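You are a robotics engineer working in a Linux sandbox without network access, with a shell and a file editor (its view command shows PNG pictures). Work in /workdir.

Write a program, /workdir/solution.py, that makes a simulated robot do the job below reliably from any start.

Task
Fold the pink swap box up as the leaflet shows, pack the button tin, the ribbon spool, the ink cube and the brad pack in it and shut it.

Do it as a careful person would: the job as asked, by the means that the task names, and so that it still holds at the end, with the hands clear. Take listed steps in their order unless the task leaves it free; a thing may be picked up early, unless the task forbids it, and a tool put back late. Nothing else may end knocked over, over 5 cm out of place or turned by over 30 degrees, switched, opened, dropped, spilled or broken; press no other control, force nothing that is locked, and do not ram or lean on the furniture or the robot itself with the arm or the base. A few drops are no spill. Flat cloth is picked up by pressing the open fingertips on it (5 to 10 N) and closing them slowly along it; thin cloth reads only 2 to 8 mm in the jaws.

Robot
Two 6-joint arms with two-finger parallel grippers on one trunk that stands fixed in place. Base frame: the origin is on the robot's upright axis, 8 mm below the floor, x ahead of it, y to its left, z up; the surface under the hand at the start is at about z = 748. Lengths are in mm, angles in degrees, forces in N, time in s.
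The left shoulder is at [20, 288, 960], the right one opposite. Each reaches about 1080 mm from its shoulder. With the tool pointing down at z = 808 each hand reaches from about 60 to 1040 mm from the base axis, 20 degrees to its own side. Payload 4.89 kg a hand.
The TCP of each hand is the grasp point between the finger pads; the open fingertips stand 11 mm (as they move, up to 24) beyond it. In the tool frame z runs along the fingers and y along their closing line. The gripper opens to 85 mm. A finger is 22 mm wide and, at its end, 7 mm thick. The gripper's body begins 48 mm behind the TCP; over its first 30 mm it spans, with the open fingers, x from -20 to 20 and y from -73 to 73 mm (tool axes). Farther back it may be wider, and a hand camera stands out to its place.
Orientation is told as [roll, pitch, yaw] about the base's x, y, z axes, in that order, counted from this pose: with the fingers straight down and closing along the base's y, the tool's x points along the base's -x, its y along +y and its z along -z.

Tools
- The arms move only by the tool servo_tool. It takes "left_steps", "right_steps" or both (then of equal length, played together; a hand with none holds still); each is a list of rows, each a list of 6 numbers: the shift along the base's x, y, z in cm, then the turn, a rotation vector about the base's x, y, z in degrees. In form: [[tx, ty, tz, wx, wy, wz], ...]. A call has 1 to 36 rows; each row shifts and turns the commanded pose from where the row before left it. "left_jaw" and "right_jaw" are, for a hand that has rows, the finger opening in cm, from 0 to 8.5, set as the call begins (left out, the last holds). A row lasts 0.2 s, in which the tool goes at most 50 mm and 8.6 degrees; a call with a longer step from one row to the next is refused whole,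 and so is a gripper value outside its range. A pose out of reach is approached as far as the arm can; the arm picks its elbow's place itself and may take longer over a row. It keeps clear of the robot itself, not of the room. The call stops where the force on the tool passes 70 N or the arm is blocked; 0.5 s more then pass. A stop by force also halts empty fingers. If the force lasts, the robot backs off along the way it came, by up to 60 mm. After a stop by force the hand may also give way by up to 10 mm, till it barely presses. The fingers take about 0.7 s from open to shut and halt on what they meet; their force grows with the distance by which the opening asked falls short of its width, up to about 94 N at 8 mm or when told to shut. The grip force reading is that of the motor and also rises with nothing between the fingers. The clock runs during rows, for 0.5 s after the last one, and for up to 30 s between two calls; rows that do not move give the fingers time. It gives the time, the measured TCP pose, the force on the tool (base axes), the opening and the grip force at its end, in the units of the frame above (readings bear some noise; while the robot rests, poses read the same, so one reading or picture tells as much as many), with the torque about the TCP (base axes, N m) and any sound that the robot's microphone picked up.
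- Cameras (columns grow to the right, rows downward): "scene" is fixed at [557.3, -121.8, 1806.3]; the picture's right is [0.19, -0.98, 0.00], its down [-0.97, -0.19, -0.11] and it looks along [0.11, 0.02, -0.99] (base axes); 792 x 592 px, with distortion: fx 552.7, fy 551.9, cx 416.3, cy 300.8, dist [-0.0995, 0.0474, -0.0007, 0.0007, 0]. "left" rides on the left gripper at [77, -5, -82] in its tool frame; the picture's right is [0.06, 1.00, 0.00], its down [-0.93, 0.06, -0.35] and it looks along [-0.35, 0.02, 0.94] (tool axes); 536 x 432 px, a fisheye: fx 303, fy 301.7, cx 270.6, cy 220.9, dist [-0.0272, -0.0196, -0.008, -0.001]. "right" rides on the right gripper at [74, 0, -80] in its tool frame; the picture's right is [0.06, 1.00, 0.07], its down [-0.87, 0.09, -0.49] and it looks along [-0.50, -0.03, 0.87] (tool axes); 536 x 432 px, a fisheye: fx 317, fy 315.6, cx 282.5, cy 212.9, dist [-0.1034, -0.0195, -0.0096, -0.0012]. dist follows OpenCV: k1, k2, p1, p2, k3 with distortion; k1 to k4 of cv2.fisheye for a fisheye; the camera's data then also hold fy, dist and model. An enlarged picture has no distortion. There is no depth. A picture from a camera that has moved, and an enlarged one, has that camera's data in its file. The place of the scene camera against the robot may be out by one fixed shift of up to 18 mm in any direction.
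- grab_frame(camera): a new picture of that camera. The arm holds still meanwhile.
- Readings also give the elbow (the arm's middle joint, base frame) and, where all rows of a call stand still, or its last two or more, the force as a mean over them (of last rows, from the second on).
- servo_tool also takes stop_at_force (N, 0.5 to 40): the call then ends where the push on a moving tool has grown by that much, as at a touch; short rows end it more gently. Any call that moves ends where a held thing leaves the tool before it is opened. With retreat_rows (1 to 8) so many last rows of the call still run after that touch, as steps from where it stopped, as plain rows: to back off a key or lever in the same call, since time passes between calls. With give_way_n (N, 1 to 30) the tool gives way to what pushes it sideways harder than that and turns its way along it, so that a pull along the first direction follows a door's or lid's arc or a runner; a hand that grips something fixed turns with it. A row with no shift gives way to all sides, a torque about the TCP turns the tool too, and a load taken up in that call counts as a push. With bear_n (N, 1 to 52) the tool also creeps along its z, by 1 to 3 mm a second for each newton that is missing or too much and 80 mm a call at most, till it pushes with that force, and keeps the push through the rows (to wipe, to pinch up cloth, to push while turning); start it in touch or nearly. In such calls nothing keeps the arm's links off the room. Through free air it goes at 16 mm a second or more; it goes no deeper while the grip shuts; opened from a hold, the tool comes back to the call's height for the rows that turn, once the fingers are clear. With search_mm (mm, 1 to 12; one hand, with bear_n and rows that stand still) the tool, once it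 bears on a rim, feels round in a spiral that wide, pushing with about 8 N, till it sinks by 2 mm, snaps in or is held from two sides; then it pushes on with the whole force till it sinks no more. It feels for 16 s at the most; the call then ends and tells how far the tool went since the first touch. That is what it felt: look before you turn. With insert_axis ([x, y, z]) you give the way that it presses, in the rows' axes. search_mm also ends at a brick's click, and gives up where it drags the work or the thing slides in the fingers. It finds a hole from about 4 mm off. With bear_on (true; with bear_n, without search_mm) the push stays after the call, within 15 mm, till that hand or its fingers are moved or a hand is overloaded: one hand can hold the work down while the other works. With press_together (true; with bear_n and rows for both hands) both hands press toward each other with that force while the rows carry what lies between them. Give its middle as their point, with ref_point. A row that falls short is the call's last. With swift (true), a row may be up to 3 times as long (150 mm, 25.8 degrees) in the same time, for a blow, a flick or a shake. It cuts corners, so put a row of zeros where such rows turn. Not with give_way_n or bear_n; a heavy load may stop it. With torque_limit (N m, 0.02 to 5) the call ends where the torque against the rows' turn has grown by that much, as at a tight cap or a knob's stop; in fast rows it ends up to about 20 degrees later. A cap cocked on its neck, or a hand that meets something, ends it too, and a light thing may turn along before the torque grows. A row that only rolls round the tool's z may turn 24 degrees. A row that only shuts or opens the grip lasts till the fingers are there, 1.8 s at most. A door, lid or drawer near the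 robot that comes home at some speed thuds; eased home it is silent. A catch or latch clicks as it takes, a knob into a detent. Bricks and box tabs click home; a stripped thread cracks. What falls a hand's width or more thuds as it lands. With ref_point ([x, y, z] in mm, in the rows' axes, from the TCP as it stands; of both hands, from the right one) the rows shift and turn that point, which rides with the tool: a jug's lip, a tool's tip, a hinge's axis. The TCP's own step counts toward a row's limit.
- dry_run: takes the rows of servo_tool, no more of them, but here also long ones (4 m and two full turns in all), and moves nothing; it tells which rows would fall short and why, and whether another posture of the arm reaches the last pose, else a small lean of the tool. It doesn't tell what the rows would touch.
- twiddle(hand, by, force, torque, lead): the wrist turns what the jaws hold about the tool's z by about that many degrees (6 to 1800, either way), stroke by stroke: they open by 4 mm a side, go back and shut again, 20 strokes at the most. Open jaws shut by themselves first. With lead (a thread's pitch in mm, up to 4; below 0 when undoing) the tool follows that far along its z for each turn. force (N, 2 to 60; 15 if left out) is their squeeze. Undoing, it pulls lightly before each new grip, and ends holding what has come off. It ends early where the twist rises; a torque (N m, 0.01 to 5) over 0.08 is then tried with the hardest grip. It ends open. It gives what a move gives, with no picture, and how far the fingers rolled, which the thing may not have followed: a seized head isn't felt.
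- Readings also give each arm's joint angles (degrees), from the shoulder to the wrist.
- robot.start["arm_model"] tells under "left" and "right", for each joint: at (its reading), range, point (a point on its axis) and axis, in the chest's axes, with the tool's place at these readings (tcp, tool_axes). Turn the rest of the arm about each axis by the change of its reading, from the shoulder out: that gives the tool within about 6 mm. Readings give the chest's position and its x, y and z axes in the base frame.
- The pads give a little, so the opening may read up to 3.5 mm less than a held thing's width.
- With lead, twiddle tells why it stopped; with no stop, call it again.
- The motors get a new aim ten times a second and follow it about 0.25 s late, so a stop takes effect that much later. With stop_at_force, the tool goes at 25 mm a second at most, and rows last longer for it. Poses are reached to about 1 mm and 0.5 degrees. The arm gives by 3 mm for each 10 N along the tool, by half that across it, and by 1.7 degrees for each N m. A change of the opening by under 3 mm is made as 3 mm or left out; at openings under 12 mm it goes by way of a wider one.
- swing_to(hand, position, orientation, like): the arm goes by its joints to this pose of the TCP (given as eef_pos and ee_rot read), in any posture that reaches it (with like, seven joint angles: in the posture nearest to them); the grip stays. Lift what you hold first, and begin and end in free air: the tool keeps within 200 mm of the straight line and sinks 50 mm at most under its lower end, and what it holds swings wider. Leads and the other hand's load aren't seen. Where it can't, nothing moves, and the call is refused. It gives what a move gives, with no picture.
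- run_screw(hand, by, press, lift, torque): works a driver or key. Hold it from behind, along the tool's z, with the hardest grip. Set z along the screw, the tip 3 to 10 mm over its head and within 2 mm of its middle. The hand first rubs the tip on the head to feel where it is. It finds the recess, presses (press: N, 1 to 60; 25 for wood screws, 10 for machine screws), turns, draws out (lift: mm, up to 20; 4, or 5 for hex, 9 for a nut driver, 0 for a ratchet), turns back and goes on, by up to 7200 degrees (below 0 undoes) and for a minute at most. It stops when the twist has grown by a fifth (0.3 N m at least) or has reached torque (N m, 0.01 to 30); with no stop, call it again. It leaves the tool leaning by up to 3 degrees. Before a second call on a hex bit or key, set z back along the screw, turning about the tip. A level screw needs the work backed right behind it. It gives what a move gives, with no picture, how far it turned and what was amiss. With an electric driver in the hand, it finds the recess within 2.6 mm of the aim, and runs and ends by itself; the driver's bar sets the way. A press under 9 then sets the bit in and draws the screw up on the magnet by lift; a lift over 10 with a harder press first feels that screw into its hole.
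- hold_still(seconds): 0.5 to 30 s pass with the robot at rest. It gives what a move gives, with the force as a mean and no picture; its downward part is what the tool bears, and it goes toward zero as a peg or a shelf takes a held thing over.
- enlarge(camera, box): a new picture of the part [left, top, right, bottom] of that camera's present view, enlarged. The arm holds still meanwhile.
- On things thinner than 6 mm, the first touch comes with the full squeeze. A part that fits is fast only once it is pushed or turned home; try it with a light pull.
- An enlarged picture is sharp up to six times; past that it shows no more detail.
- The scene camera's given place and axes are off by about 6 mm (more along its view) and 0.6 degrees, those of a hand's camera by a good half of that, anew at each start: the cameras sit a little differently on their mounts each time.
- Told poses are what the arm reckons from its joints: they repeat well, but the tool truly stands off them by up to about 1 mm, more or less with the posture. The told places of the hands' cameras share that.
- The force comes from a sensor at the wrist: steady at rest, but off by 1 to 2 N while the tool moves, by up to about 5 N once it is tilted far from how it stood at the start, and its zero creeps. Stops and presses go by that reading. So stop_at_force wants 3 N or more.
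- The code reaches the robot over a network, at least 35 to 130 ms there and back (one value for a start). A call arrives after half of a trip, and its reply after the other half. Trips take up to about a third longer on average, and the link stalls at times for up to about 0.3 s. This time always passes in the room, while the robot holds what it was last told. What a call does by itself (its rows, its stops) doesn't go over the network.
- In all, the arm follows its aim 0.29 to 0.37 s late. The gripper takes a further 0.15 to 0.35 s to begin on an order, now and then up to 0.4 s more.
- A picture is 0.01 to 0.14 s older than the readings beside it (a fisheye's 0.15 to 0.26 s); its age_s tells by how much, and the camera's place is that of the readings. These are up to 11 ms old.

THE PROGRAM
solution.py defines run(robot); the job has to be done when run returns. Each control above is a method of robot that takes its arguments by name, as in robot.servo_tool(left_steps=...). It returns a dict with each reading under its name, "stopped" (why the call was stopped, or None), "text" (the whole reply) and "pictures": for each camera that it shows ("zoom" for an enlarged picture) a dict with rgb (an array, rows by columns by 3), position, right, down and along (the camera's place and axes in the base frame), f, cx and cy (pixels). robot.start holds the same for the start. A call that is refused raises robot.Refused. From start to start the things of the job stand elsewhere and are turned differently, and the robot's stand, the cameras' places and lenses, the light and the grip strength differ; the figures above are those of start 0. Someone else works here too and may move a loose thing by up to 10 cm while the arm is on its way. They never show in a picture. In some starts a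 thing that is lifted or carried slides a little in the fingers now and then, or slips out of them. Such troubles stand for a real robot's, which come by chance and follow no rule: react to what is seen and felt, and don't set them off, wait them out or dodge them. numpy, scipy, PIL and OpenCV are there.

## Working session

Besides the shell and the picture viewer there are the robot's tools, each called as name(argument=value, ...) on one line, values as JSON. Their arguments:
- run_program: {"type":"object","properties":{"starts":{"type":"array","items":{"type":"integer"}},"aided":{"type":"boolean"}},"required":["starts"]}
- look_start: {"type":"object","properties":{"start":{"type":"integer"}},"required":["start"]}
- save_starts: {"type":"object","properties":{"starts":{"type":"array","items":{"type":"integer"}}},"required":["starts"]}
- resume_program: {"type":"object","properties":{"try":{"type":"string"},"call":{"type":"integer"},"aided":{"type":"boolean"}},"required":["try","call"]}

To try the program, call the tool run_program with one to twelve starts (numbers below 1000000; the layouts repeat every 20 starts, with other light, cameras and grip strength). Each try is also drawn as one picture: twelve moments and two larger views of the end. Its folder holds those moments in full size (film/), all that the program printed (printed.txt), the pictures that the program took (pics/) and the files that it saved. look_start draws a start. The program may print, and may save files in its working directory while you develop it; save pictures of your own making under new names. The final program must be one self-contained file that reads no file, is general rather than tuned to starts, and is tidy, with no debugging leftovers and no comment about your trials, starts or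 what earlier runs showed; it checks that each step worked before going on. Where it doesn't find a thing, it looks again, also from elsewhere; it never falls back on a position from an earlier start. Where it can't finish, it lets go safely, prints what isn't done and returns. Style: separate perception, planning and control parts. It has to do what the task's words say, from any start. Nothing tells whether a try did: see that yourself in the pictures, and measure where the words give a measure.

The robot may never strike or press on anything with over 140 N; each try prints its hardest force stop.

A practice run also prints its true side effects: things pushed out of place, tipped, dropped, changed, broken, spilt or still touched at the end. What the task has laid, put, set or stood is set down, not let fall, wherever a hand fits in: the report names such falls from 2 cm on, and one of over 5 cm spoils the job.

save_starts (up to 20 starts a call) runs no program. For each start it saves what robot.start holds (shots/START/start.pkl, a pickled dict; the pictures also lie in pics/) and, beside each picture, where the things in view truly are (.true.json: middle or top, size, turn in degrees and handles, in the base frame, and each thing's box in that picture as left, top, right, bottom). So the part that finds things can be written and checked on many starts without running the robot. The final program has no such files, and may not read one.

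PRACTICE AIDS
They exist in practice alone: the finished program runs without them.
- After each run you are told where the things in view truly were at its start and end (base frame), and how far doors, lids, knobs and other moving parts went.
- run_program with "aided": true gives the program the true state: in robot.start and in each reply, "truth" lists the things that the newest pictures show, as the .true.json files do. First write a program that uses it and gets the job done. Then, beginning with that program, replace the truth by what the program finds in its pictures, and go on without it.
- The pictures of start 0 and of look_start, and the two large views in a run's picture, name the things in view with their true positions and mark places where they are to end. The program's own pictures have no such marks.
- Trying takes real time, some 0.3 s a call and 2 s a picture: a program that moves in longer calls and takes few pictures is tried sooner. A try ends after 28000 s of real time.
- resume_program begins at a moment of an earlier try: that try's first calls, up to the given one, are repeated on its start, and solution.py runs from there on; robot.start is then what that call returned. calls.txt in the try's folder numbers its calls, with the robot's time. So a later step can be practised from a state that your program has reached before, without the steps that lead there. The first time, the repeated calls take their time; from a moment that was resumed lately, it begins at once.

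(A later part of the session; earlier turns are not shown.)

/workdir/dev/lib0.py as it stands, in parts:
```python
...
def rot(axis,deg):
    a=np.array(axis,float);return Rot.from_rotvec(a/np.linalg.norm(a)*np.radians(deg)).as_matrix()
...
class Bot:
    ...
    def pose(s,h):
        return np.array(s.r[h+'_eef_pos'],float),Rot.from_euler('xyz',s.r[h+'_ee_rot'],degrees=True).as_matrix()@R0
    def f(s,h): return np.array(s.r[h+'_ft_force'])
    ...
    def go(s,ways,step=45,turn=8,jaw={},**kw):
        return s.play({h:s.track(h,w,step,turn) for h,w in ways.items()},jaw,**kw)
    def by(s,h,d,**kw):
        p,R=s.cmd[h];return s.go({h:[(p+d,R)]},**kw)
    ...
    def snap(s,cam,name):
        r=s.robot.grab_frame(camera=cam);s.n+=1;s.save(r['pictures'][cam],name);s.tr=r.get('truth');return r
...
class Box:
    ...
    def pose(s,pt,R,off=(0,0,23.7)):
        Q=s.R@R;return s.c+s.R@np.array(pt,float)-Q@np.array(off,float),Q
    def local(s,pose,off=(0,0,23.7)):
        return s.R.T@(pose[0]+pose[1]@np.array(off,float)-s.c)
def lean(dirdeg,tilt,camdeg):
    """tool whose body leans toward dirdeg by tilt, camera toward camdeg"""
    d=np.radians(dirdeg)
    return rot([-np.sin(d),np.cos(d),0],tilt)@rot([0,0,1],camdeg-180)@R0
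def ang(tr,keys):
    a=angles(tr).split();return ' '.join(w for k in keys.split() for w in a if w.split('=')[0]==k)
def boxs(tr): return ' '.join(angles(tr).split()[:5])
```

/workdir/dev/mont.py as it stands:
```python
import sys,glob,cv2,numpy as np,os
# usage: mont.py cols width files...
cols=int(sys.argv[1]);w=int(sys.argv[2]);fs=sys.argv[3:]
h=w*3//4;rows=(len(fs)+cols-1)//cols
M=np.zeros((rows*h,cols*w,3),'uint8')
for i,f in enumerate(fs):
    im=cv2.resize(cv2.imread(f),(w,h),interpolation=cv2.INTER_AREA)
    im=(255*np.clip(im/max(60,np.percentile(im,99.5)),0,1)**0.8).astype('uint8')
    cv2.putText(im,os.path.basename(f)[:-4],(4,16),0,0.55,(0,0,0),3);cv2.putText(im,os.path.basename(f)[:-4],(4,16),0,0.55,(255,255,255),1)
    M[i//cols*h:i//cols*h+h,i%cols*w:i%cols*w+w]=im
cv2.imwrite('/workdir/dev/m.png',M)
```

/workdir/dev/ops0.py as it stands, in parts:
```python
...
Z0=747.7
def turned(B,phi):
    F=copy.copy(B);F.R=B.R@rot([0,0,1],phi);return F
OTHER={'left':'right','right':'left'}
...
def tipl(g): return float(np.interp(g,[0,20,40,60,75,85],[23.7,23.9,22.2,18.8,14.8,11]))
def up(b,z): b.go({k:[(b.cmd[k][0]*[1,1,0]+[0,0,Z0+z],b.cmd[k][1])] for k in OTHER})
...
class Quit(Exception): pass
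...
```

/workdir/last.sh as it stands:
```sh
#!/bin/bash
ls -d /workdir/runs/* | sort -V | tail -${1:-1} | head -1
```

```bash
cd /workdir && for r in 013 014 015; do echo == $r; grep -v '^ *$' runs/${r}_start0/printed.txt | cut -c1-420 | tail -28; done
```

```text
== 013
60 [7.5 0.1 4.1] rs=59.2 | in [ 4.7 -0.7  8.3] rs=136.8 | 6 real 8.4 [ 4.  -1.1  6.6] rs=137.9 | rel [ 0.1 -0.2 -0.2] rs=80.6 | 
in [ 0.   0.6 -0.1] rbe=131.5 rs=81.8 | 6 [-0.5  0.4  0.2] rbe=131.2 rs=81.5 | rel [ 0.1 -0.3  0.5] rbe=76.6 rs=78 | 
in [-0.3 -1.1  0.4] rfe=133 rs=82.4 rbe=76.5 | 6 [-0.4 -0.7  0.2] rfe=133.1 rs=81.2 rbe=76.5 | rel [-0.3 -0.4  0.4] rfe=77.8 rs=78.2 rbe=76.5 | 
60 [ 7.6 -1.   4. ] ls=55.4 | in [ 4.3 -0.7  7. ] ls=135.7 | 6 real 8.8 [ 3.  -1.1  6.3] ls=136.5 | rel [-0.6  0.3  0.4] ls=79.7 | 
in [-0.5  1.2  0.9] lfe=132.5 ls=81.4 lbe=-1 | 6 [-0.6  0.9  0.8] lfe=132.2 ls=80.6 lbe=-1 | rel [-0.1  0.3  0. ] lfe=77.2 ls=77.6 lbe=-1 | 
in [-0.7 -0.6  0.6] lbe=135.9 ls=80.8 lfe=77.2 | 6 [-0.6 -0.5  0.5] lbe=135.6 ls=80.4 lfe=77.2 | rel [-0.3  0.5  0.6] lbe=79.4 ls=77.5 lfe=77.2 | 
FRONT box[650, 39, 749] yaw-36 tilt0 lbe=79.4 rs=78.1 rfe=77.8 rbe=76.5 bw=-0 llw=0 ls=77.5 lfe=77.2 fw=0 l=0 41 174.30314326286316
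0 [8.1 0.4 1.3] iw=0 wt=-0 fw=0 | A [ 6.4  0.7 -0.6] iw=1.1 wt=1.4 fw=2.6 | B [3.6 1.8 0.2] iw=1.1 wt=1.5 fw=2.4 | 20 [5.4 0.  0.1] iw=8 wt=8.8 fw=10.2 | 30 [ 1.6 -0.5 -1.1] iw=10.3 wt=11.4 fw=17.1 | 45 [ 1.1 -0.5 -0.5] iw=9.4 wt=10.5 fw=31.8 | 60 [ 1.8 -0.6  0.7] iw=7.4 wt=8.5 fw=49.2 | up [2.9 0.6 2. ] wt=0.7 iw=1.3 fw=83.5 lfe=87.5 rfe=87.6 rs=75.6 ls=74.8 60.5 0.8
rel [-0.4  0.6  0.5] iw=1.4 wt=1.4 fw=38.8 rs=75.6 ls=74.8 lfe=77.2 rfe=77.8 60.5 0.0
call 56
top [2.  2.1 3.2] iw=3.6 wt=4.3 fw=68.9 lfe=82.5 rfe=82.8 rs=75.1 ls=74.3 46.8 0.3
45 [ 2.6 -0.8  5.8] iw=5 wt=6.3 fw=80.2 lfe=86.4 rfe=86.5 rs=75.1 ls=74.3 47.5 2.5
flat [ 3.6 -2.2 34.3] iw=-4 wt=-2.3 fw=93.6 lfe=102.9 rfe=103.6 rs=75.1 ls=74.2 49.2 13.3
down [ 1.3 -3.4 45.3] iw=0.9 wt=2.2 fw=94.8 lfe=107.5 rfe=108.5 rs=74.9 ls=74.2 49.7 18.5
37 [-1.  -4.8 56.6] iw=-1.6 wt=3.8 fw=97.2 lfe=119.3 rfe=122.7 rs=73.9 ls=72.5 42.5 20.5
   >> ['stops so far: 1, the hardest at 72 N', 'stopped in row 2 (right hand): the force on the tool passed its limit at 72 N (the readings are from after the stop); the commanded pose is now the measured one']
29 [4.9 0.5 2.8] iw=-12.5 wt=-8.6 fw=100.1 lfe=125.2 rfe=125.3 ls=67.8 rs=67.8 36.0 46.8
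   >> ['stops so far: 1, the hardest at 72 N']
21 [ 9.2 -6.7 48.1] iw=-78.4 wt=7.9 fw=112.8 lfe=156.7 rfe=156.8 ls=60.4 rs=60.4 37.9 62.4
   >> ['stops so far: 1, the hardest at 72 N']
14 [-1.8 -3.7 26.8] iw=-90.1 wt=-2.7 fw=120.2 lfe=158.9 rfe=160.1 ls=50.2 rs=50.2 39.1 65.3
   >> ['stops so far: 1, the hardest at 72 N']
9 [-5.1 -1.6 22.4] iw=-90.1 wt=-6.3 fw=120.1 lfe=156.2 rfe=156.4 ls=48.4 rs=48.5 39.6 65.3
   >> ['stops so far: 1, the hardest at 72 N']
open [-5.1 -2.7 21.6] iw=-72.1 wt=-5.4 fw=116.2 lfe=145.1 rfe=145.3 ls=48 rs=48.1 39.1 60.9
   >> ['stops so far: 1, the hardest at 72 N']
clear [ 1.2  3.1 -5.5] iw=-45.7 wt=-1 fw=84.1 lfe=90.1 rfe=90.6 ls=64.1 rs=64.8 39.6 60.0
box[659, 48, 766] yaw-36 tilt12 iw=-45.7 wt=-1 fw=84.1 bw=12.2 lbe=79.1 rbe=76.3 lfe=90.1 rfe=90.6 ls=64.1 rs=64.8 71 248.34455704689026
== 014
0 [7.6 0.6 1.3] fw=0 wt=-0 iw=0 | A [ 6.   0.4 -0.6] fw=2.6 wt=1.4 iw=1.1 | B [ 3.4  1.3 -0.3] fw=1.1 wt=1.4 iw=1.1 | 15 [ 8.5 -0.5  0.4] fw=5.9 wt=6.4 iw=5.8 | (160, 55) [4.4 1.3 0.3] fw=19.7 wt=18.9 iw=14.3 rs=78.1 ls=77.5 rfe=77.8 lfe=77.2 60.5 1.1
(135, 80) [2.6 0.7 0.4] fw=41.4 wt=18.4 iw=11.3 rs=78.1 ls=77.5 rfe=77.8 lfe=77.2 60.5 0.5
(112, 90) [2.7 0.7 1. ] fw=56.7 wt=17.2 iw=10.1 rs=77.1 ls=76.4 rfe=79.5 lfe=79 60.5 0.3
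(84, 93) [ 1.8 -0.4  1.2] fw=76.8 wt=14.1 iw=7.3 rs=75.9 ls=75.1 rfe=85.6 lfe=85.4 60.5 0.0
(60, 85) [2.8 0.6 3.1] fw=92.2 wt=15.9 iw=8 rs=75.9 ls=75 rfe=97.8 lfe=97.4 60.5 1.0
(46, 72) [1.9 0.8 4.9] fw=94.6 wt=36.3 iw=13 rs=75.7 ls=75 rfe=108.5 lfe=107.5 60.5 0.4
(41, 56) [ 3.2  0.5 12. ] fw=94 wt=57.4 iw=15.6 rs=79.8 ls=79.8 rfe=114.4 lfe=114.4 60.7 3.1
(44, 42) [-1.6 -1.3 29.1] fw=93.4 wt=48.2 iw=36.7 rs=81.3 ls=81.2 rfe=114.3 lfe=114.4 61.7 9.8
QUIT
box[653, 42, 749] yaw-37 tilt0 iw=36.7 wt=48.2 bw=0 fw=93.4 lbe=79.3 rbe=76.5 lfe=114.4 rfe=114.3 ls=81.2 rs=81.3 18 35.119913816452026
== 015
0 [7.6 0.6 1.3] fw=0 wt=-0 iw=0 | A [ 6.   0.4 -0.6] fw=2.6 wt=1.4 iw=1.1 | B [ 3.4  1.3 -0.3] fw=1.1 wt=1.4 iw=1.1 | 12 [ 9.4 -0.5  0.7] fw=4.9 wt=4.7 iw=4.2 | (163, 43, 0) [ 0.4 -0.3] fw=1.1 wt=-0.8 iw=-0.7 rs=78.1 ls=77.5 rfe=77.7 lfe=77.1 60.5 0.1
(148, 56, 5) [ 0.3 -0.6] fw=1.1 wt=-0.8 iw=-0.7 rs=78.1 ls=77.5 rfe=77.7 lfe=77.1 60.5 0.1
(132, 63, 10) [ 0.9 -0.2] fw=1.1 wt=-0.8 iw=-0.7 rs=78.1 ls=77.5 rfe=77.7 lfe=77.1 60.5 0.0
(115, 65, 15) [ 1.1 -0.7] fw=1.1 wt=-0.8 iw=-0.7 rs=78.1 ls=77.5 rfe=77.7 lfe=77.1 60.5 0.0
(98, 72, 10) [ 0.4 -0.4] fw=1.1 wt=-0.8 iw=-0.7 rs=78.1 ls=77.5 rfe=77.7 lfe=77.1 60.5 0.0
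(78, 77, 5) [ 0.7 -0.2] fw=1.1 wt=-0.8 iw=-0.7 rs=78.1 ls=77.5 rfe=77.7 lfe=77.1 60.5 0.0
(58, 72, 0) [ 0.6 -0.2] fw=1.1 wt=-0.8 iw=-0.7 rs=78.1 ls=77.5 rfe=77.7 lfe=77.1 60.5 0.1
(47, 58, 0) [ 0.6 -0.2] fw=1.1 wt=-0.8 iw=-0.7 rs=78.1 ls=77.5 rfe=77.7 lfe=77.1 60.5 0.1
dwell [0.7 0.2] fw=1.1 wt=-0.8 iw=-0.7 rs=78.1 ls=77.5 rfe=77.7 lfe=77.1 60.5 0.1
rel [-0.   0.1] fw=1.1 wt=-0.8 iw=-0.7 rs=78.1 ls=77.5 rfe=77.7 lfe=77.1 60.5 0.1
call 19
top [0.2 0.8] fw=1 wt=-0.8 iw=-0.7 rs=78.1 ls=77.5 rfe=77.7 lfe=77.1 45.1 0.0
45 [0.2 0.9] fw=1 wt=-0.8 iw=-0.7 rs=78.1 ls=77.5 rfe=77.7 lfe=77.1 45.1 0.1
flat [-0.   1.1] fw=1 wt=-0.8 iw=-0.7 rs=78.1 ls=77.5 rfe=77.7 lfe=77.1 45.1 0.0
down [0.1 0.4] fw=1 wt=-0.8 iw=-0.7 rs=78.1 ls=77.5 rfe=77.7 lfe=77.1 45.1 0.1
down [0.2 0. ] fw=1 wt=-0.8 iw=-0.7 rs=78.1 ls=77.5 rfe=77.7 lfe=77.1 45.1 0.1
37 [0.4 0.5] fw=1 wt=-0.8 iw=-0.7 rs=78.1 ls=77.5 rfe=77.7 lfe=77.1 37.7 0.1
29 [0.1 0.1] fw=1 wt=-0.8 iw=-0.7 rs=78.1 ls=77.5 rfe=77.7 lfe=77.1 29.3 0.0
21 [0.2 0.3] fw=1 wt=-0.8 iw=-0.7 rs=78.1 ls=77.5 rfe=77.7 lfe=77.1 21.6 0.4
14 [0.2 0.2] fw=1 wt=-0.8 iw=-0.7 rs=78.1 ls=77.5 rfe=77.7 lfe=77.1 14.4 0.2
9 [-0.1  0.2] fw=1 wt=-0.8 iw=-0.7 rs=78.1 ls=77.5 rfe=77.7 lfe=77.1 8.9 0.1
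open [-0.1  0.1] fw=1 wt=-0.8 iw=-0.7 rs=78.1 ls=77.5 rfe=77.7 lfe=77.1 24.5 0.0
clear [0.2 0.2] fw=1 wt=-0.8 iw=-0.7 rs=78.1 ls=77.5 rfe=77.7 lfe=77.1 24.5 0.2
box[654, 43, 749] yaw-37 tilt0 bw=0 lbe=79.2 rbe=76.4 rfe=77.7 lfe=77.1 fw=1 ls=77.5 rs=78.1 wt=-0.8 iw=-0.7 36 66.76010394096375
```

```bash
cd /workdir && cat > dev/ops1.py <<'EOF'
def walk(b,F,h,cam,hx,R,hold,L,keys,g=42,roll=10,yaw=6,push=4.5):
    o=OTHER[h];sg=1 if cam==180 else -1;V=lean(0,0,cam);w=g/2+3.5
    A=(11*sg,w*sg,tipl(g));Bf=(11*sg,-w*sg,tipl(g))
    def rep(t): print(t,(F.R.T@b.f(h)),ang(b.r['truth'],keys),end=' | ')
    def at(u,z,yw,rl,off): return F.pose([u,off[1]*sg,z0+z],rot([0,0,1],yw)@rot([1,0,0],rl)@V,off)
    z0=0
    b.go({o:[F.pose([*hold,90],L),F.pose([*hold,12],L)],h:[at(hx+R+8,90,yaw,0,A),at(hx+R+8,5,yaw,0,A)]},jaw={o:0,h:g})
    b.by(o,[0,0,-20],step=3,stop_at_force=4)
    b.by(h,[0,0,-20],step=2,stop_at_force=4);z0=F.local(b.pose(h),A)[2]-0.2
    b.cmd[o]=b.pose(o);b.by(o,F.R@[-2,0,-12],step=5)
    rise=2*w*np.sin(np.radians(roll))+1.2;u=hx+np.sqrt(R*R-rise*rise)-push
    b.go({h:[at(hx+R-push,0,yaw,0,A)]},step=4);rep(0)
    b.go({h:[at(u,rise,yaw,roll,A)]},step=4,turn=2.5);rep('A')
    b.go({h:[at(u,rise,0,roll,A)]},step=4,turn=2.5);rep('AB')
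    p=F.local(b.cmd[h],Bf)
    b.go({h:[F.pose(p,rot([0,0,1],-yaw)@rot([1,0,0],roll)@V,Bf)]},step=4,turn=2.5);rep('B');print(p,z0)
    return p,Bf,V,z0
def chain(al,ph,s):
    wt=min(90,max(ph/2,ph-12));e=lambda a:np.exp(1j*np.radians(a))
    return 81.5+1.5j+50.2*e(al)+6.6*e(al+wt)+(s-1.5j)*e(al+ph)
def front(b,B,h):
    F=turned(B,-90);keys='fw wt iw rs ls rfe lfe';o=OTHER[h];g=42
    def rep(t):
        print(t,(F.R.T@b.f(h)),ang(b.r['truth'],keys),b.r[h+'_opening'],b.r[h+'_grasp_force'],b.n)
        if np.linalg.norm(b.f(h))>35: b.snap(o,'f8');b.snap(h,'f9');raise Quit()
    p,Bf,V,z0=walk(b,F,h,0,81.5,104,(-50,0),lean(180,25,300),'fw wt iw')
    ov=8;C=(Bf[0],np.sign(Bf[1])*(g/2+7),Bf[2]);v=F.local(b.cmd[h],C)[1]
    def tip(al,ph):
        c=chain(al,ph,47.2)-1j*ov if al+ph<90 else chain(al,ph,47.2-ov)
        return [c.real-1.5*np.sin(np.radians(al+ph))-(2 if al+ph<40 else 0),v,c.imag]
    for a in [(6,12),(10,25),(14,42),(18,58),(24,72),(40,85),(60,92)]:
        b.go({h:[F.pose(tip(*a),rot([0,0,1],-6)@rot([1,0,0],10 if a[0]<12 else 0)@V,C)]},step=10,turn=4);rep(a)
    b.snap(o,'f1')
    b.go({h:[F.pose(tip(*a),rot([0,0,1],-y)@V,C) for y in range(10,91,8)]});rep('pivot')
    W=rot([0,0,1],-90)@V;D=(Bf[0],np.sign(Bf[1])*(g/2),Bf[2])
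    b.go({h:[F.pose(tip(75,95),W,C)]},step=10);rep(75)
    b.go({h:[F.pose(tip(84,96),W,C)]},step=10);rep(84)
    b.snap(o,'f2');print(F.local(b.cmd[h],C),F.local(b.cmd[h],D))
EOF
cat dev/lib0.py dev/ops0.py dev/ops1.py - > solution.py <<'EOF'
def main(b,robot):
    B=Box(b.r['truth'],Z0);print(B.c,B.yaw)
    front(b,B,'right')
EOF
```

```text
(no output)
```

resume_program(try="013_start0", call=41, aided=true)

```text
start 0: the program ran to its end; ended at 141 s after 20 calls; force stops 0; side effects: swap is still touched; swap inner is still touched; picture: runs/016_start0/film.png
truly, at the start (base frame, mm): pink swap box middle [647.0, 40.0, 749.0], turned -36.0 degrees; button tin middle [781.0, -318.0, 763.0], turned -160.0 degrees; pink swap box inside top [648.0, 41.0, 751.0], turned -36.0 degrees; ribbon spool middle [644.0, -390.0, 763.0], turned 150.0 degrees; ink cube middle [686.0, -268.0, 763.0], turned -159.0 degrees; brad pack middle [728.0, -400.0, 762.0], turned 73.0 degrees; pink swap box left side middle [553.0, 108.0, 749.0], turned to 0.0 degrees (shut 90.0, open 0.0); pink swap box left back ear middle [615.0, 194.0, 749.0], turned to 0.0 degrees (shut 90.0, open 0.0); pink swap box left front ear middle [490.0, 21.0, 749.0], turned to -0.0 degrees (shut 90.0, open 0.0); pink swap box back wall middle [710.0, 126.0, 749.0], turned to -0.0 degrees (shut 90.0, open 0.0); pink swap box front wall middle [585.0, -47.0, 749.0], turned to -0.0 degrees (shut 90.0, open 0.0); pink swap box left lid wing middle [685.0, 274.0, 749.0], turned to 0.0 degrees (shut 90.0, open 0.0); supplies board middle [711.0, -353.0, 750.0], turned 154.0 degrees; pink swap box wall top middle [568.0, -70.0, 749.0], turned to -0.0 degrees (shut 90.0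, open 0.0); pink swap box inner wall middle [552.0, -92.0, 749.0], turned to -0.0 degrees (shut 90.0, open 0.0); pink swap box lid middle [770.0, 209.0, 749.0], turned to 0.0 degrees (shut 90.0, open 0.0)
truly, at the end (base frame, mm): pink swap box middle [653.0, 41.0, 749.0], turned -36.0 degrees; button tin middle [781.0, -318.0, 763.0], turned -160.0 degrees; pink swap box inside top [654.0, 42.0, 751.0], turned -36.0 degrees; ribbon spool middle [644.0, -390.0, 763.0], turned 150.0 degrees; ink cube middle [686.0, -268.0, 763.0], turned -159.0 degrees; brad pack middle [728.0, -400.0, 762.0], turned 73.0 degrees; pink swap box inner wall middle [602.0, -28.0, 804.0], turned to 10.3 degrees (shut 90.0, open 0.0); pink swap box back wall middle [717.0, 127.0, 749.0], turned to 0.0 degrees (shut 90.0, open 0.0); pink swap box left front ear middle [551.0, 17.0, 779.0], turned to 86.4 degrees (shut 90.0, open 0.0); pink swap box wall top middle [588.0, -48.0, 790.0], turned to 90.8 degrees (shut 90.0, open 0.0); pink swap box left back ear middle [647.0, 149.0, 779.0], turned to 79.3 degrees (shut 90.0, open 0.0); pink swap box front wall middle [595.0, -37.0, 769.0], turned to 50.9 degrees (shut 90.0, open 0.0); pink swap box right back ear middle [760.0, 68.0, 779.0], turned to 76.5 degrees (shut 90.0, open 0.0); pink swap box left side middle [576.0, 98.0, 774.0], turned to 78.5 degrees (shut 90.0, open 0.0); pink swap box right side middle [731.0, -16.0, 774.0], turned to 79.0 degrees (shut 90.0, open 0.0); pink swap box right front ear middle [660.0, -64.0, 779.0], turned to 85.6 degrees (shut 90.0, open 0.0)
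truly, parts that move: pink swap box left side turns from 90 (shut) to 0 (open) degrees: 0 at the start, 0 to 78.5 on the way, 78.5 at the end; pink swap box left back ear turns from 90 (shut) to 0 (open) degrees: 0 at the start, 0 to 79.4 on the way, 79.3 at the end; pink swap box left front ear turns from 90 (shut) to 0 (open) degrees: -0 at the start, -0 to 86.4 on the way, 86.4 at the end; pink swap box back wall turns from 90 (shut) to 0 (open) degrees: -0 at the start, -0 to -0 on the way, 0 at the end; pink swap box front wall turns from 90 (shut) to 0 (open) degrees: -0 at the start, -0 to 50.9 on the way, 50.9 at the end; pink swap box left lid wing turns from 90 (shut) to 0 (open) degrees: 0 at the start, 0 to 0 on the way, 0 at the end; pink swap box wall top turns from 90 (shut) to 0 (open) degrees: -0 at the start, -0 to 90.8 on the way, 90.8 at the end; pink swap box inner wall turns from 90 (shut) to 0 (open) degrees: -0 at the start, -0 to 14.7 on the way, 10.3 at the end
```

```bash
cd /workdir && cat > p.sh <<'EOF'
#!/bin/bash
d=$(/workdir/last.sh $1); echo $d; grep -v '^ *$' $d/printed.txt | cut -c1-600
EOF
chmod +x p.sh; ./p.sh; python3 dev/mont.py 2 536 $(./last.sh)/f?.jpg
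```

```text
/workdir/runs/016_start0
[650.   39.  747.7] -36.070873103786546
0 [7.9 0.8 2.9] fw=-0 wt=-0 iw=0 | A [ 4.5  1.2 -0.8] fw=3.3 wt=1.8 iw=1.5 | AB [ 5.7 -0.2 -0.4] fw=3.2 wt=1.8 iw=1.5 | B [5.4 0.4 0. ] fw=3 wt=1.8 iw=1.5 | [180.5 -23.8   1.1] -0.08349527851130462
(6, 12) [-0.1  0.  -1.8] fw=6.8 wt=3.4 iw=2.8 rs=78.1 ls=77.5 rfe=77.8 lfe=77.2 42.5 0.1 9
(10, 25) [6.5 0.3 0.1] fw=10.6 wt=9.3 iw=8.4 rs=78.1 ls=77.5 rfe=77.8 lfe=77.2 42.5 0.0 10
(14, 42) [ 6.6 -1.   2.1] fw=13.8 wt=21.7 iw=14.7 rs=78.1 ls=77.5 rfe=77.8 lfe=77.2 42.5 0.5 11
(18, 58) [4.  0.2 1.1] fw=13.9 wt=44.4 iw=14.7 rs=78.1 ls=77.5 rfe=77.8 lfe=77.2 42.5 0.0 12
(24, 72) [2.8 0.6 0.1] fw=18.7 wt=60.8 iw=13.4 rs=78.1 ls=77.5 rfe=77.8 lfe=77.2 42.5 0.1 13
(40, 85) [3.  0.6 0.2] fw=32.2 wt=76.6 iw=11.9 rs=78.1 ls=77.5 rfe=77.8 lfe=77.2 42.5 0.0 14
(60, 92) [2.9 0.9 1.9] fw=50.5 wt=84.9 iw=11.5 rs=78.1 ls=77.5 rfe=77.8 lfe=78.7 42.5 0.1 15
pivot [1.5 1.6 1.5] fw=46.9 wt=87.9 iw=10.3 rs=78.1 ls=77.5 rfe=77.8 lfe=77.2 42.5 0.1 17
75 [1.4 2.  3.7] fw=49.9 wt=90.4 iw=10.3 rs=78.8 ls=78.3 rfe=83.7 lfe=84.5 43.2 0.5 18
84 [ 1.8 -0.4  3.1] fw=50.9 wt=90.8 iw=10.3 rs=79 ls=78.5 rfe=85.6 lfe=86.4 43.7 0.0 19
[ 41.1 -27.2  54.3] [ 48.1 -27.2  54.3]
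box[653, 41, 749] yaw-36 tilt0 iw=10.3 bw=0 lfe=86.4 wt=90.8 lbe=79.3 fw=50.9 rbe=76.5 ls=78.5 rs=79 rfe=85.6 20 43.623613119125366
```

```bash
cd /workdir && grep -h "14[0-9]\.[0-9]" runs/00[4-9]*/printed.txt runs/01[0-2]*/printed.txt | grep -E "rs=14|ls=14" | cut -c1-400 | head -12
cat >> dev/ops1.py <<'EOF'
def front(b,B,h):
    F=turned(B,-90);keys='fw wt iw rs ls rfe lfe';o=OTHER[h];g=42
    def rep(t):
        print(t,(F.R.T@b.f(h)),ang(b.r['truth'],keys),b.r[h+'_opening'],b.r[h+'_grasp_force'],b.n)
        if np.linalg.norm(b.f(h))>35: b.snap(o,'f8');b.snap(h,'f9');raise Quit()
    p,Bf,V,z0=walk(b,F,h,0,81.5,104,(-50,0),lean(180,25,300),'fw wt iw',push=5.5)
    print(boxs(b.r['truth']))
    K=rot([0,0,1],-6)@rot([1,0,0],10)@V
    for a in [(175,14),(168,28),(158,41),(146,52),(130,61),(112,67),(95,68)]:
        b.go({h:[F.pose([a[0],p[1],a[1]],K,Bf)]},step=10,turn=4);rep(a)
    b.go({h:[F.pose([a[0],p[1],a[1]],K,Bf) for a in [(112,70),(150,70),(170,70)]]},step=20);rep('rel');print(boxs(b.r['truth']))
    def two(x,z,g,t): return F.pose([x,0,z],lean(0,t,270),(0,g/2*np.sign(-(lean(0,0,270)@[0,1,0])[0]),tipl(g)))
    g=55
    b.go({h:[two(170,60,g,10)]},jaw={h:g})
    for a in [(20,55),(25,75),(35,90),(50,97),(62,103),(72,104),(82,102)]:
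        c=chain(*a,36);b.go({h:[two(c.real+6,c.imag-1.2,g,10)]},step=10);rep(a)
    print(F.local(b.cmd[h],(0,0,tipl(g))),c)
    b.snap(o,'f1')
    for g,z,t in ((47,46,10),(43,44,10),(43,34,5),(43,26,0),(35,21,0),(27,17,0),(19,14,0),(12,14,0),(8,14,0)):
        b.go({h:[two(83.5-g,z,g,t)]*2},jaw={h:g},step=8);rep((g,z))
    b.snap(o,'f3')
    b.go({h:[two(83.5-g,z,g,0)]*2},jaw={h:25});rep('open')
    b.by(h,[0,0,70]);rep('clear');b.snap(o,'f4');b.snap(h,'f5')
EOF
sed -i 's/b.by(o,F.R@\[-2,0,-12\],step=5)/b.by(o,F.R@[0,0,-14],step=5)/' dev/ops1.py
cat dev/lib0.py dev/ops0.py dev/ops1.py - > solution.py <<'EOF'
def main(b,robot):
    B=Box(b.r['truth'],Z0);print(B.c,B.yaw)
    front(b,B,'right')
EOF
```

```text
160 [ 6.6 -1.9 17.1] rs=143.2 | rel [ 0.2 -0.1  0. ] rs=79.1 | 
```

resume_program(try="013_start0", call=41, aided=true)

```text
start 0: the program ran to its end; ended at 162 s after 39 calls; force stops 0; side effects: swap is still touched; picture: runs/017_start0/film.png
truly, at the start (base frame, mm): pink swap box middle [647.0, 40.0, 749.0], turned -36.0 degrees; button tin middle [781.0, -318.0, 763.0], turned -160.0 degrees; pink swap box inside top [648.0, 41.0, 751.0], turned -36.0 degrees; ribbon spool middle [644.0, -390.0, 763.0], turned 150.0 degrees; ink cube middle [686.0, -268.0, 763.0], turned -159.0 degrees; brad pack middle [728.0, -400.0, 762.0], turned 73.0 degrees; pink swap box left side middle [553.0, 108.0, 749.0], turned to 0.0 degrees (shut 90.0, open 0.0); pink swap box left back ear middle [615.0, 194.0, 749.0], turned to 0.0 degrees (shut 90.0, open 0.0); pink swap box left front ear middle [490.0, 21.0, 749.0], turned to -0.0 degrees (shut 90.0, open 0.0); pink swap box back wall middle [710.0, 126.0, 749.0], turned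 to -0.0 degrees (shut 90.0, open 0.0); pink swap box front wall middle [585.0, -47.0, 749.0], turned to -0.0 degrees (shut 90.0, open 0.0); pink swap box left lid wing middle [685.0, 274.0, 749.0], turned to 0.0 degrees (shut 90.0, open 0.0); supplies board middle [711.0, -353.0, 750.0], turned 154.0 degrees; pink swap box wall top middle [568.0, -70.0, 749.0], turned to -0.0 degrees (shut 90.0, open 0.0); pink swap box inner wall middle [552.0, -92.0, 749.0], turned to -0.0 degrees (shut 90.0, open 0.0); pink swap box lid middle [770.0, 209.0, 749.0], turned to 0.0 degrees (shut 90.0, open 0.0)
truly, at the end (base frame, mm): pink swap box middle [653.0, 41.0, 749.0], turned -37.0 degrees; button tin middle [781.0, -318.0, 763.0], turned -160.0 degrees; pink swap box inside top [654.0, 42.0, 751.0], turned -37.0 degrees; ribbon spool middle [644.0, -390.0, 763.0], turned 150.0 degrees; ink cube middle [686.0, -268.0, 763.0], turned -159.0 degrees; brad pack middle [728.0, -400.0, 762.0], turned 73.0 degrees; pink swap box back wall middle [717.0, 126.0, 749.0], turned to 0.0 degrees (shut 90.0, open 0.0); pink swap box left back ear middle [647.0, 149.0, 779.0], turned to 79.3 degrees (shut 90.0, open 0.0); pink swap box right back ear middle [760.0, 67.0, 779.0], turned to 76.5 degrees (shut 90.0, open 0.0); pink swap box inner wall middle [563.0, -80.0, 782.0], turned to 0.9 degrees (shut 90.0, open 0.0); pink swap box left front ear middle [547.0, 14.0, 780.0], turned to 77.2 degrees (shut 90.0, open 0.0); pink swap box right front ear middle [658.0, -68.0, 779.0], turned to 77.8 degrees (shut 90.0, open 0.0); pink swap box front wall middle [589.0, -45.0, 754.0], turned to 10.7 degrees (shut 90.0, open 0.0); pink swap box wall top middle [573.0, -66.0, 761.0],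 turned to 38.3 degrees (shut 90.0, open 0.0); pink swap box left side middle [576.0, 99.0, 774.0], turned to 77.5 degrees (shut 90.0, open 0.0); pink swap box right side middle [731.0, -17.0, 774.0], turned to 78.1 degrees (shut 90.0, open 0.0)
truly, parts that move: pink swap box left side turns from 90 (shut) to 0 (open) degrees: 0 at the start, 0 to 77.5 on the way, 77.5 at the end; pink swap box left back ear turns from 90 (shut) to 0 (open) degrees: 0 at the start, 0 to 79.4 on the way, 79.3 at the end; pink swap box left front ear turns from 90 (shut) to 0 (open) degrees: -0 at the start, -0 to 77.2 on the way, 77.2 at the end; pink swap box back wall turns from 90 (shut) to 0 (open) degrees: -0 at the start, -0 to -0 on the way, 0 at the end; pink swap box front wall turns from 90 (shut) to 0 (open) degrees: -0 at the start, -0 to 31.5 on the way, 10.7 at the end; pink swap box left lid wing turns from 90 (shut) to 0 (open) degrees: 0 at the start, 0 to 0 on the way, 0 at the end; pink swap box wall top turns from 90 (shut) to 0 (open) degrees: -0 at the start, -0 to 80 on the way, 38.3 at the end; pink swap box inner wall turns from 90 (shut) to 0 (open) degrees: -0 at the start, -0 to 14.9 on the way, 0.9 at the end
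```

```bash
cd /workdir && ./p.sh; python3 dev/mont.py 2 536 $(./last.sh)/f?.jpg
```

```text
/workdir/runs/017_start0
[650.   39.  747.7] -36.070873103786546
0 [12.4  1.1  3.6] fw=-0 wt=-0 iw=0 | A [ 8.9  1.9 -0.4] fw=2.7 wt=2.3 iw=2 | AB [ 9.9  2.4 -0.5] fw=2.8 wt=2.3 iw=2 | B [8.9 0.7 0.2] fw=2.6 wt=2.3 iw=2 | [179.5 -23.8   1.1] -0.08349527851130462
box[652, 41, 749] yaw-36 tilt0
(175, 14) [13.5 -0.5  1.3] fw=4.6 wt=7.3 iw=6.9 rs=78.1 ls=77.5 rfe=77.8 lfe=77.2 42.5 0.1 9
(168, 28) [11.1 -1.5  2.9] fw=4.5 wt=17.9 iw=14.8 rs=78.1 ls=77.5 rfe=77.8 lfe=77.2 42.5 0.2 10
(158, 41) [ 6.3 -1.1  2.4] fw=5 wt=35.7 iw=14.9 rs=78.1 ls=77.5 rfe=77.8 lfe=77.2 42.5 0.0 11
(146, 52) [ 3.7 -0.5  1.2] fw=9.8 wt=46 iw=14.9 rs=78.1 ls=77.5 rfe=77.8 lfe=77.2 42.5 0.2 12
(130, 61) [ 2.7  1.1 -0.4] fw=15.2 wt=58.2 iw=13.7 rs=78.1 ls=77.5 rfe=77.8 lfe=77.2 42.5 0.0 13
(112, 67) [ 3.2 -0.5 -0.1] fw=23.5 wt=69.2 iw=12.6 rs=78.1 ls=77.5 rfe=77.8 lfe=77.2 42.5 0.0 14
(95, 68) [3.1 0.7 0.3] fw=31.5 wt=80 iw=11.8 rs=78.1 ls=77.5 rfe=77.8 lfe=77.2 42.5 0.0 15
rel [-0.3 -0.3 -0.6] fw=10.7 wt=38.3 iw=0.9 rs=78.1 ls=77.5 rfe=77.8 lfe=77.2 42.5 0.1 16
box[653, 41, 749] yaw-37 tilt0
(20, 55) [0.4 0.5 0.8] fw=10.7 wt=38.3 iw=0.9 rs=78.1 ls=77.5 rfe=77.8 lfe=77.2 55.2 0.1 18
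(25, 75) [ 0.6 -0.1  0.3] fw=10.7 wt=38.3 iw=0.9 rs=78.1 ls=77.5 rfe=77.8 lfe=77.2 55.7 0.1 19
(35, 90) [0.  0.1 0.9] fw=10.7 wt=38.3 iw=0.9 rs=78.1 ls=77.5 rfe=77.8 lfe=77.2 55.7 0.2 20
(50, 97) [ 0.5 -0.1  0.6] fw=10.7 wt=38.3 iw=0.9 rs=78.1 ls=77.5 rfe=77.8 lfe=77.2 55.7 0.0 21
(62, 103) [ 0.3 -0.   0.6] fw=10.7 wt=38.3 iw=0.9 rs=78.1 ls=77.5 rfe=77.8 lfe=77.2 55.7 0.5 22
(72, 104) [-0.   0.2  0.6] fw=10.7 wt=38.3 iw=0.9 rs=78.1 ls=77.5 rfe=77.8 lfe=77.2 55.7 0.0 23
(82, 102) [0.3 0.4 0.3] fw=10.7 wt=38.3 iw=0.9 rs=78.1 ls=77.5 rfe=77.8 lfe=77.2 55.7 0.0 24
[79.  -0.  45.1] (45.933779894531064+51.115112537764496j)
(47, 46) [0.7 0.  0.1] fw=10.7 wt=38.3 iw=0.9 rs=78.1 ls=77.5 rfe=77.8 lfe=77.2 47.5 0.1 26
(43, 44) [0.6 0.6 0.6] fw=10.7 wt=38.3 iw=0.9 rs=78.1 ls=77.5 rfe=77.8 lfe=77.2 43.7 0.0 27
(43, 34) [0.  0.1 0.2] fw=10.7 wt=38.3 iw=0.9 rs=78.1 ls=77.5 rfe=77.8 lfe=77.2 43.7 0.0 28
(43, 26) [ 0.5 -0.   0.2] fw=10.7 wt=38.3 iw=0.9 rs=78.1 ls=77.5 rfe=77.8 lfe=77.2 43.2 0.0 29
(35, 21) [0.2 0.  0.3] fw=10.7 wt=38.3 iw=0.9 rs=78.1 ls=77.5 rfe=77.8 lfe=77.2 35.5 0.7 30
(27, 17) [0.  0.  0.7] fw=10.7 wt=38.3 iw=0.9 rs=78.1 ls=77.5 rfe=77.8 lfe=77.2 27.6 0.1 31
(19, 14) [-0.1  0.5  0.4] fw=10.7 wt=38.3 iw=0.9 rs=78.1 ls=77.5 rfe=77.8 lfe=77.2 19.7 0.1 32
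(12, 14) [-0.1  0.2  0.4] fw=10.7 wt=38.3 iw=0.9 rs=78.1 ls=77.5 rfe=77.8 lfe=77.2 12.5 0.1 33
(8, 14) [-0.1 -0.1  0.1] fw=10.7 wt=38.3 iw=0.9 rs=78.1 ls=77.5 rfe=77.8 lfe=77.2 8.9 0.1 34
open [-0.1 -0.1  0.3] fw=10.7 wt=38.3 iw=0.9 rs=78.1 ls=77.5 rfe=77.8 lfe=77.2 24.7 0.8 36
clear [ 0.   0.5 -0.3] fw=10.7 wt=38.3 iw=0.9 rs=78.1 ls=77.5 rfe=77.8 lfe=77.2 24.7 0.1 37
box[653, 41, 749] yaw-37 tilt0 bw=0 lbe=79.3 rbe=76.5 iw=0.9 lfe=77.2 rfe=77.8 fw=10.7 wt=38.3 ls=77.5 rs=78.1 39 68.12300324440002
```

```bash
cd /workdir && sed -n 52,62p runs/017_start0/calls.txt | cut -c1-100
cat >> dev/ops1.py <<'EOF'
def front2(b,B,h):
    F=turned(B,-90);keys='fw wt iw rs ls rfe lfe';o=OTHER[h]
    def rep(t):
        print(t,(F.R.T@b.f(h)),ang(b.r['truth'],keys),b.r[h+'_opening'],b.r[h+'_grasp_force'],b.n)
        if np.linalg.norm(b.f(h))>35: b.snap(o,'f8');b.snap(h,'f9');raise Quit()
    def two(x,z,g,t): return F.pose([x,0,z],lean(0,t,270),(0,g/2*np.sign(-(lean(0,0,270)@[0,1,0])[0]),tipl(g)))
    g=55
    b.go({h:[two(190,70,g,10),two(190,30,g,10)]},jaw={h:g})
    for a in [(10,35),(15,55),(22,75),(35,90),(50,97),(62,103),(72,104),(82,102)]:
        c=chain(*a,36);b.go({h:[two(c.real+6,c.imag-1.2,g,10)]},step=10);rep(a)
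    print(F.local(b.cmd[h],(0,0,tipl(g))),c)
    b.snap(o,'f1')
    for g,z,t in ((47,46,10),(43,44,10),(43,34,5),(43,26,0),(35,21,0),(27,17,0),(19,14,0),(12,14,0),(8,14,0)):
        b.go({h:[two(83.5-g,z,g,t)]*2},jaw={h:g},step=8);rep((g,z))
    b.snap(o,'f3')
    b.go({h:[two(83.5-g,z,g,0)]*2},jaw={h:25});rep('open')
    b.by(h,[0,0,70]);rep('clear');b.snap(o,'f4');b.snap(h,'f5')
EOF
cat dev/lib0.py dev/ops0.py dev/ops1.py - > solution.py <<'EOF'
def main(b,robot):
    B=Box(b.r['truth'],Z0);print(B.c,B.yaw)
    front2(b,B,'right')
EOF
```

```text
52 129.4 s servo_tool
53 130.4 s servo_tool
54 131.5 s servo_tool
55 132.6 s servo_tool
56 133.6 s servo_tool
57 136.0 s servo_tool
58 138.8 s servo_tool
59 140.1 s servo_tool
60 141.3 s servo_tool
61 142.6 s servo_tool
62 143.9 s servo_tool
```

resume_program(try="017_start0", call=57, aided=true)

```text
start 0: the program ran to its end; ended at 157 s after 18 calls; force stops 0; side effects: swap is still touched; swap front is still touched; swap inner is still touched; picture: runs/018_start0/film.png
truly, at the start (base frame, mm): pink swap box middle [647.0, 40.0, 749.0], turned -36.0 degrees; button tin middle [781.0, -318.0, 763.0], turned -160.0 degrees; pink swap box inside top [648.0, 41.0, 751.0], turned -36.0 degrees; ribbon spool middle [644.0, -390.0, 763.0], turned 150.0 degrees; ink cube middle [686.0, -268.0, 763.0], turned -159.0 degrees; brad pack middle [728.0, -400.0, 762.0], turned 73.0 degrees; pink swap box left side middle [553.0, 108.0, 749.0], turned to 0.0 degrees (shut 90.0, open 0.0); pink swap box left back ear middle [615.0, 194.0, 749.0], turned to 0.0 degrees (shut 90.0, open 0.0); pink swap box left front ear middle [490.0, 21.0, 749.0], turned to -0.0 degrees (shut 90.0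, open 0.0); pink swap box back wall middle [710.0, 126.0, 749.0], turned to -0.0 degrees (shut 90.0, open 0.0); pink swap box front wall middle [585.0, -47.0, 749.0], turned to -0.0 degrees (shut 90.0, open 0.0); pink swap box left lid wing middle [685.0, 274.0, 749.0], turned to 0.0 degrees (shut 90.0, open 0.0); supplies board middle [711.0, -353.0, 750.0], turned 154.0 degrees; pink swap box wall top middle [568.0, -70.0, 749.0], turned to -0.0 degrees (shut 90.0, open 0.0); pink swap box inner wall middle [552.0, -92.0, 749.0], turned to -0.0 degrees (shut 90.0, open 0.0); pink swap box lid middle [770.0, 209.0, 749.0], turned to 0.0 degrees (shut 90.0, open 0.0)
truly, at the end (base frame, mm): pink swap box middle [653.0, 41.0, 749.0], turned -37.0 degrees; button tin middle [781.0, -318.0, 763.0], turned -160.0 degrees; pink swap box inside top [654.0, 43.0, 751.0], turned -37.0 degrees; ribbon spool middle [644.0, -390.0, 763.0], turned 150.0 degrees; ink cube middle [686.0, -268.0, 763.0], turned -159.0 degrees; brad pack middle [728.0, -400.0, 762.0], turned 73.0 degrees; pink swap box wall top middle [608.0, -20.0, 800.0], turned to 74.5 degrees (shut 90.0, open 0.0); pink swap box inner wall middle [624.0, 2.0, 801.0], turned to 12.2 degrees (shut 90.0, open 0.0); pink swap box front wall middle [605.0, -24.0, 774.0], turned to 91.7 degrees (shut 90.0, open 0.0); pink swap box back wall middle [717.0, 127.0, 749.0], turned to 0.0 degrees (shut 90.0, open 0.0); pink swap box left back ear middle [651.0, 147.0, 776.0], turned to 79.3 degrees (shut 90.0, open 0.0); pink swap box right back ear middle [757.0, 69.0, 776.0], turned to 76.5 degrees (shut 90.0, open 0.0); pink swap box right front ear middle [670.0, -51.0, 776.0], turned to 119.7 degrees (shut 90.0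, open 0.0); pink swap box left front ear middle [561.0, 31.0, 776.0], turned to 119.7 degrees (shut 90.0, open 0.0); pink swap box left side middle [579.0, 97.0, 774.0], turned to 85.6 degrees (shut 90.0, open 0.0); pink swap box right side middle [728.0, -15.0, 774.0], turned to 85.6 degrees (shut 90.0, open 0.0)
truly, parts that move: pink swap box left side turns from 90 (shut) to 0 (open) degrees: 0 at the start, 0 to 85.6 on the way, 85.6 at the end; pink swap box left back ear turns from 90 (shut) to 0 (open) degrees: 0 at the start, 0 to 79.4 on the way, 79.3 at the end; pink swap box left front ear turns from 90 (shut) to 0 (open) degrees: -0 at the start, -0 to 121 on the way, 119.7 at the end; pink swap box back wall turns from 90 (shut) to 0 (open) degrees: -0 at the start, -0 to -0 on the way, 0 at the end; pink swap box front wall turns from 90 (shut) to 0 (open) degrees: -0 at the start, -0 to 93.8 on the way, 91.7 at the end; pink swap box left lid wing turns from 90 (shut) to 0 (open) degrees: 0 at the start, 0 to 0 on the way, 0 at the end; pink swap box wall top turns from 90 (shut) to 0 (open) degrees: -0 at the start, -0 to 83.1 on the way, 74.5 at the end; pink swap box inner wall turns from 90 (shut) to 0 (open) degrees: -0 at the start, -0 to 14.9 on the way, 12.2 at the end
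```

```bash
cd /workdir && ./p.sh; python3 dev/mont.py 2 536 $(./last.sh)/f?.jpg
```

```text
/workdir/runs/018_start0
[653.2  41.2 747.7] -36.823443366624474
(10, 35) [1.1 0.3 0.5] fw=12.5 wt=46.5 iw=2.3 rs=78.1 ls=77.5 rfe=77.8 lfe=77.2 55.2 0.0 2
(15, 55) [ 1.1 -0.  -0.8] fw=21.7 wt=51.5 iw=3.1 rs=78.1 ls=77.5 rfe=77.8 lfe=77.2 55.2 0.1 3
(22, 75) [2.1 0.3 0. ] fw=29.7 wt=63.7 iw=5.4 rs=78.1 ls=77.5 rfe=77.8 lfe=77.2 55.2 0.1 4
(35, 90) [2.2 0.5 1.2] fw=41.7 wt=72.1 iw=6.9 rs=78.1 ls=77.5 rfe=77.8 lfe=77.2 55.7 0.0 5
(50, 97) [2.6 1.  1.8] fw=51.9 wt=78 iw=7.9 rs=77.9 ls=77.2 rfe=78.1 lfe=77.6 55.7 0.1 6
(62, 103) [1.9 0.8 3.9] fw=57.6 wt=83 iw=8.2 rs=77.3 ls=76.7 rfe=81.7 lfe=82.5 55.9 0.1 7
(72, 104) [ 1.6 -0.1  4.4] fw=61.2 wt=83.1 iw=8.6 rs=77.3 ls=76.7 rfe=87.2 lfe=88 56.4 0.5 8
(82, 102) [ 2.8 -0.2  7.8] fw=66.2 wt=82.8 iw=8.6 rs=77.5 ls=77 rfe=93.9 lfe=94.8 57.1 4.3 9
[79.   0.  45.1] (45.933779894531064+51.115112537764496j)
(47, 46) [7.8 1.8 6.7] fw=93.3 wt=70.6 iw=5.7 rs=81.8 ls=81.6 rfe=120.3 lfe=120.1 48.5 3.4 11
(43, 44) [8.8 0.8 9.6] fw=93.7 wt=69.8 iw=4.9 rs=81.5 ls=80.9 rfe=123.3 lfe=120.5 44.4 5.5 12
(43, 34) [12.6  0.3 15.3] fw=93.7 wt=69.8 iw=5 rs=81.4 ls=80.9 rfe=123.5 lfe=120.8 45.1 10.0 13
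(43, 26) [14.7 -0.3 16.4] fw=93.8 wt=69.7 iw=4.9 rs=81.2 ls=80.8 rfe=123.5 lfe=121 45.6 11.6 14
(35, 21) [14.6 -0.8 22.2] fw=92.4 wt=71.9 iw=10.7 rs=83.9 ls=83.8 rfe=119.3 lfe=119.8 39.6 32.0 15
(27, 17) [19.2 -1.5 29.6] fw=91.8 wt=74.5 iw=12.2 rs=85.6 ls=85.6 rfe=119.7 lfe=119.7 33.1 39.2 16
QUIT
box[653, 41, 749] yaw-37 tilt0 wt=74.5 iw=12.2 fw=91.8 bw=0 lbe=79.3 rbe=76.5 rfe=119.7 lfe=119.7 ls=85.6 rs=85.6 18 38.25904726982117
```

View /workdir/dev/m.png

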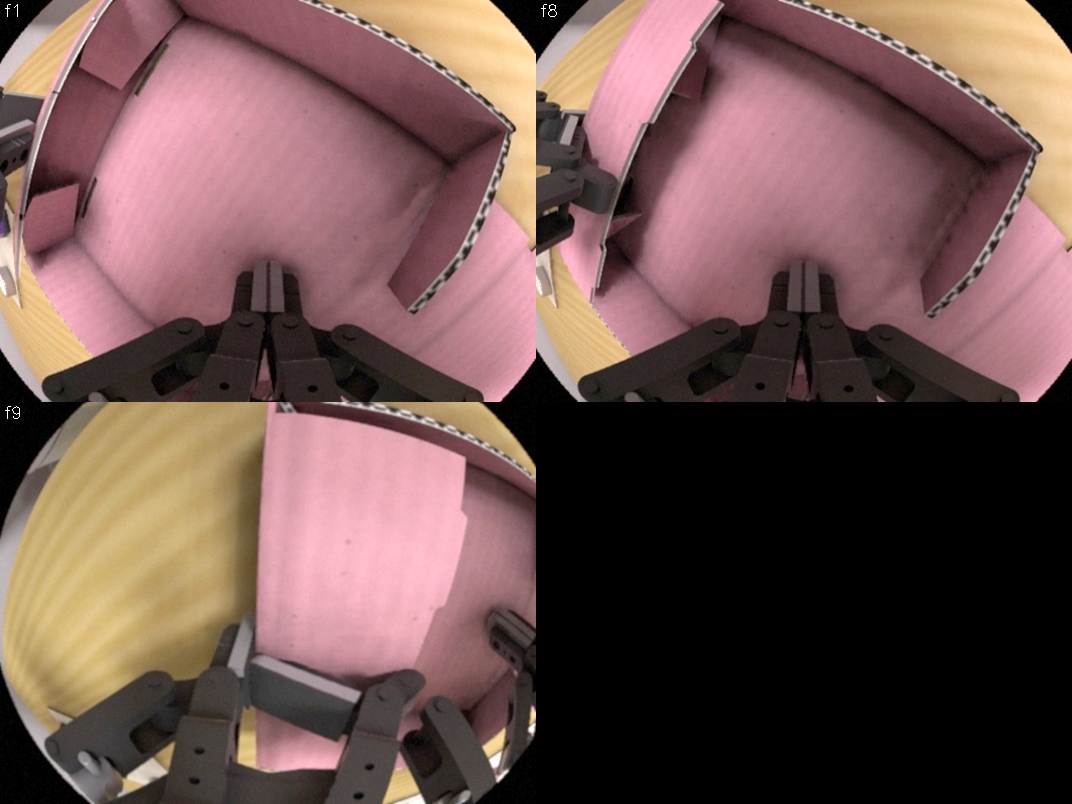

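```bash
cd /workdir && cat >> dev/ops1.py <<'EOF'
def side(b,B,h,phi,goals):
    F=turned(B,phi);o=OTHER[h];cam=180-phi;sg=1 if phi==0 else -1;key='rs' if phi==0 else 'ls'
    def rep(t,k=key): print(t,(F.R.T@b.f(h)),ang(b.r['truth'],k),end=' | ')
    up(b,110)
    p,Bf,V,z0=walk(b,F,h,cam,91.5,50.3,(-40,-24),lean(180,25,cam),key,push=4.5)
    K=rot([0,0,1],-6)@rot([1,0,0],10)@V
    b.go({h:[F.pose([91.5+46*np.cos(np.radians(a)),p[1],46*np.sin(np.radians(a))-8],K,Bf) for a in (20,30,45,60)]},step=8);rep(60)
    off=(11*sg,0,23.7)
    def ar(a,r=40): return F.pose([91.5+r*np.cos(np.radians(a))+1.5*np.sin(np.radians(a)),0,1.5+r*np.sin(np.radians(a))-1.5*np.cos(np.radians(a))],V,off)
    b.go({h:[F.pose([128,p[1],30],K,Bf),F.pose([135,0,25],V,off)]},jaw={h:0})
    for gl in goals:
        b.go({h:[ar(x) for x in (60,75,90,105,120,135,150,gl)]},step=15);rep('in%d'%gl)
        q=F.local(b.pose(h),off);print(q,np.degrees(np.arctan2(q[2]-1.5,q[0]-91.5))+2.1)
        b.r=b.robot.hold_still(seconds=6);b.n+=1;rep('6s')
        b.go({h:[ar(x) for x in (150,135,120,105,90,70)]},step=20);rep('rel');print(boxs(b.r['truth']),b.n)
    return F,V
EOF
cat dev/lib0.py dev/ops0.py dev/ops1.py - > solution.py <<'EOF'
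def main(b,robot):
    B=Box(b.r['truth'],Z0,True);print(B.c,B.yaw)
    side(b,B,'right',0,(155,160,165,170))
EOF
```

```text
(no output)
```

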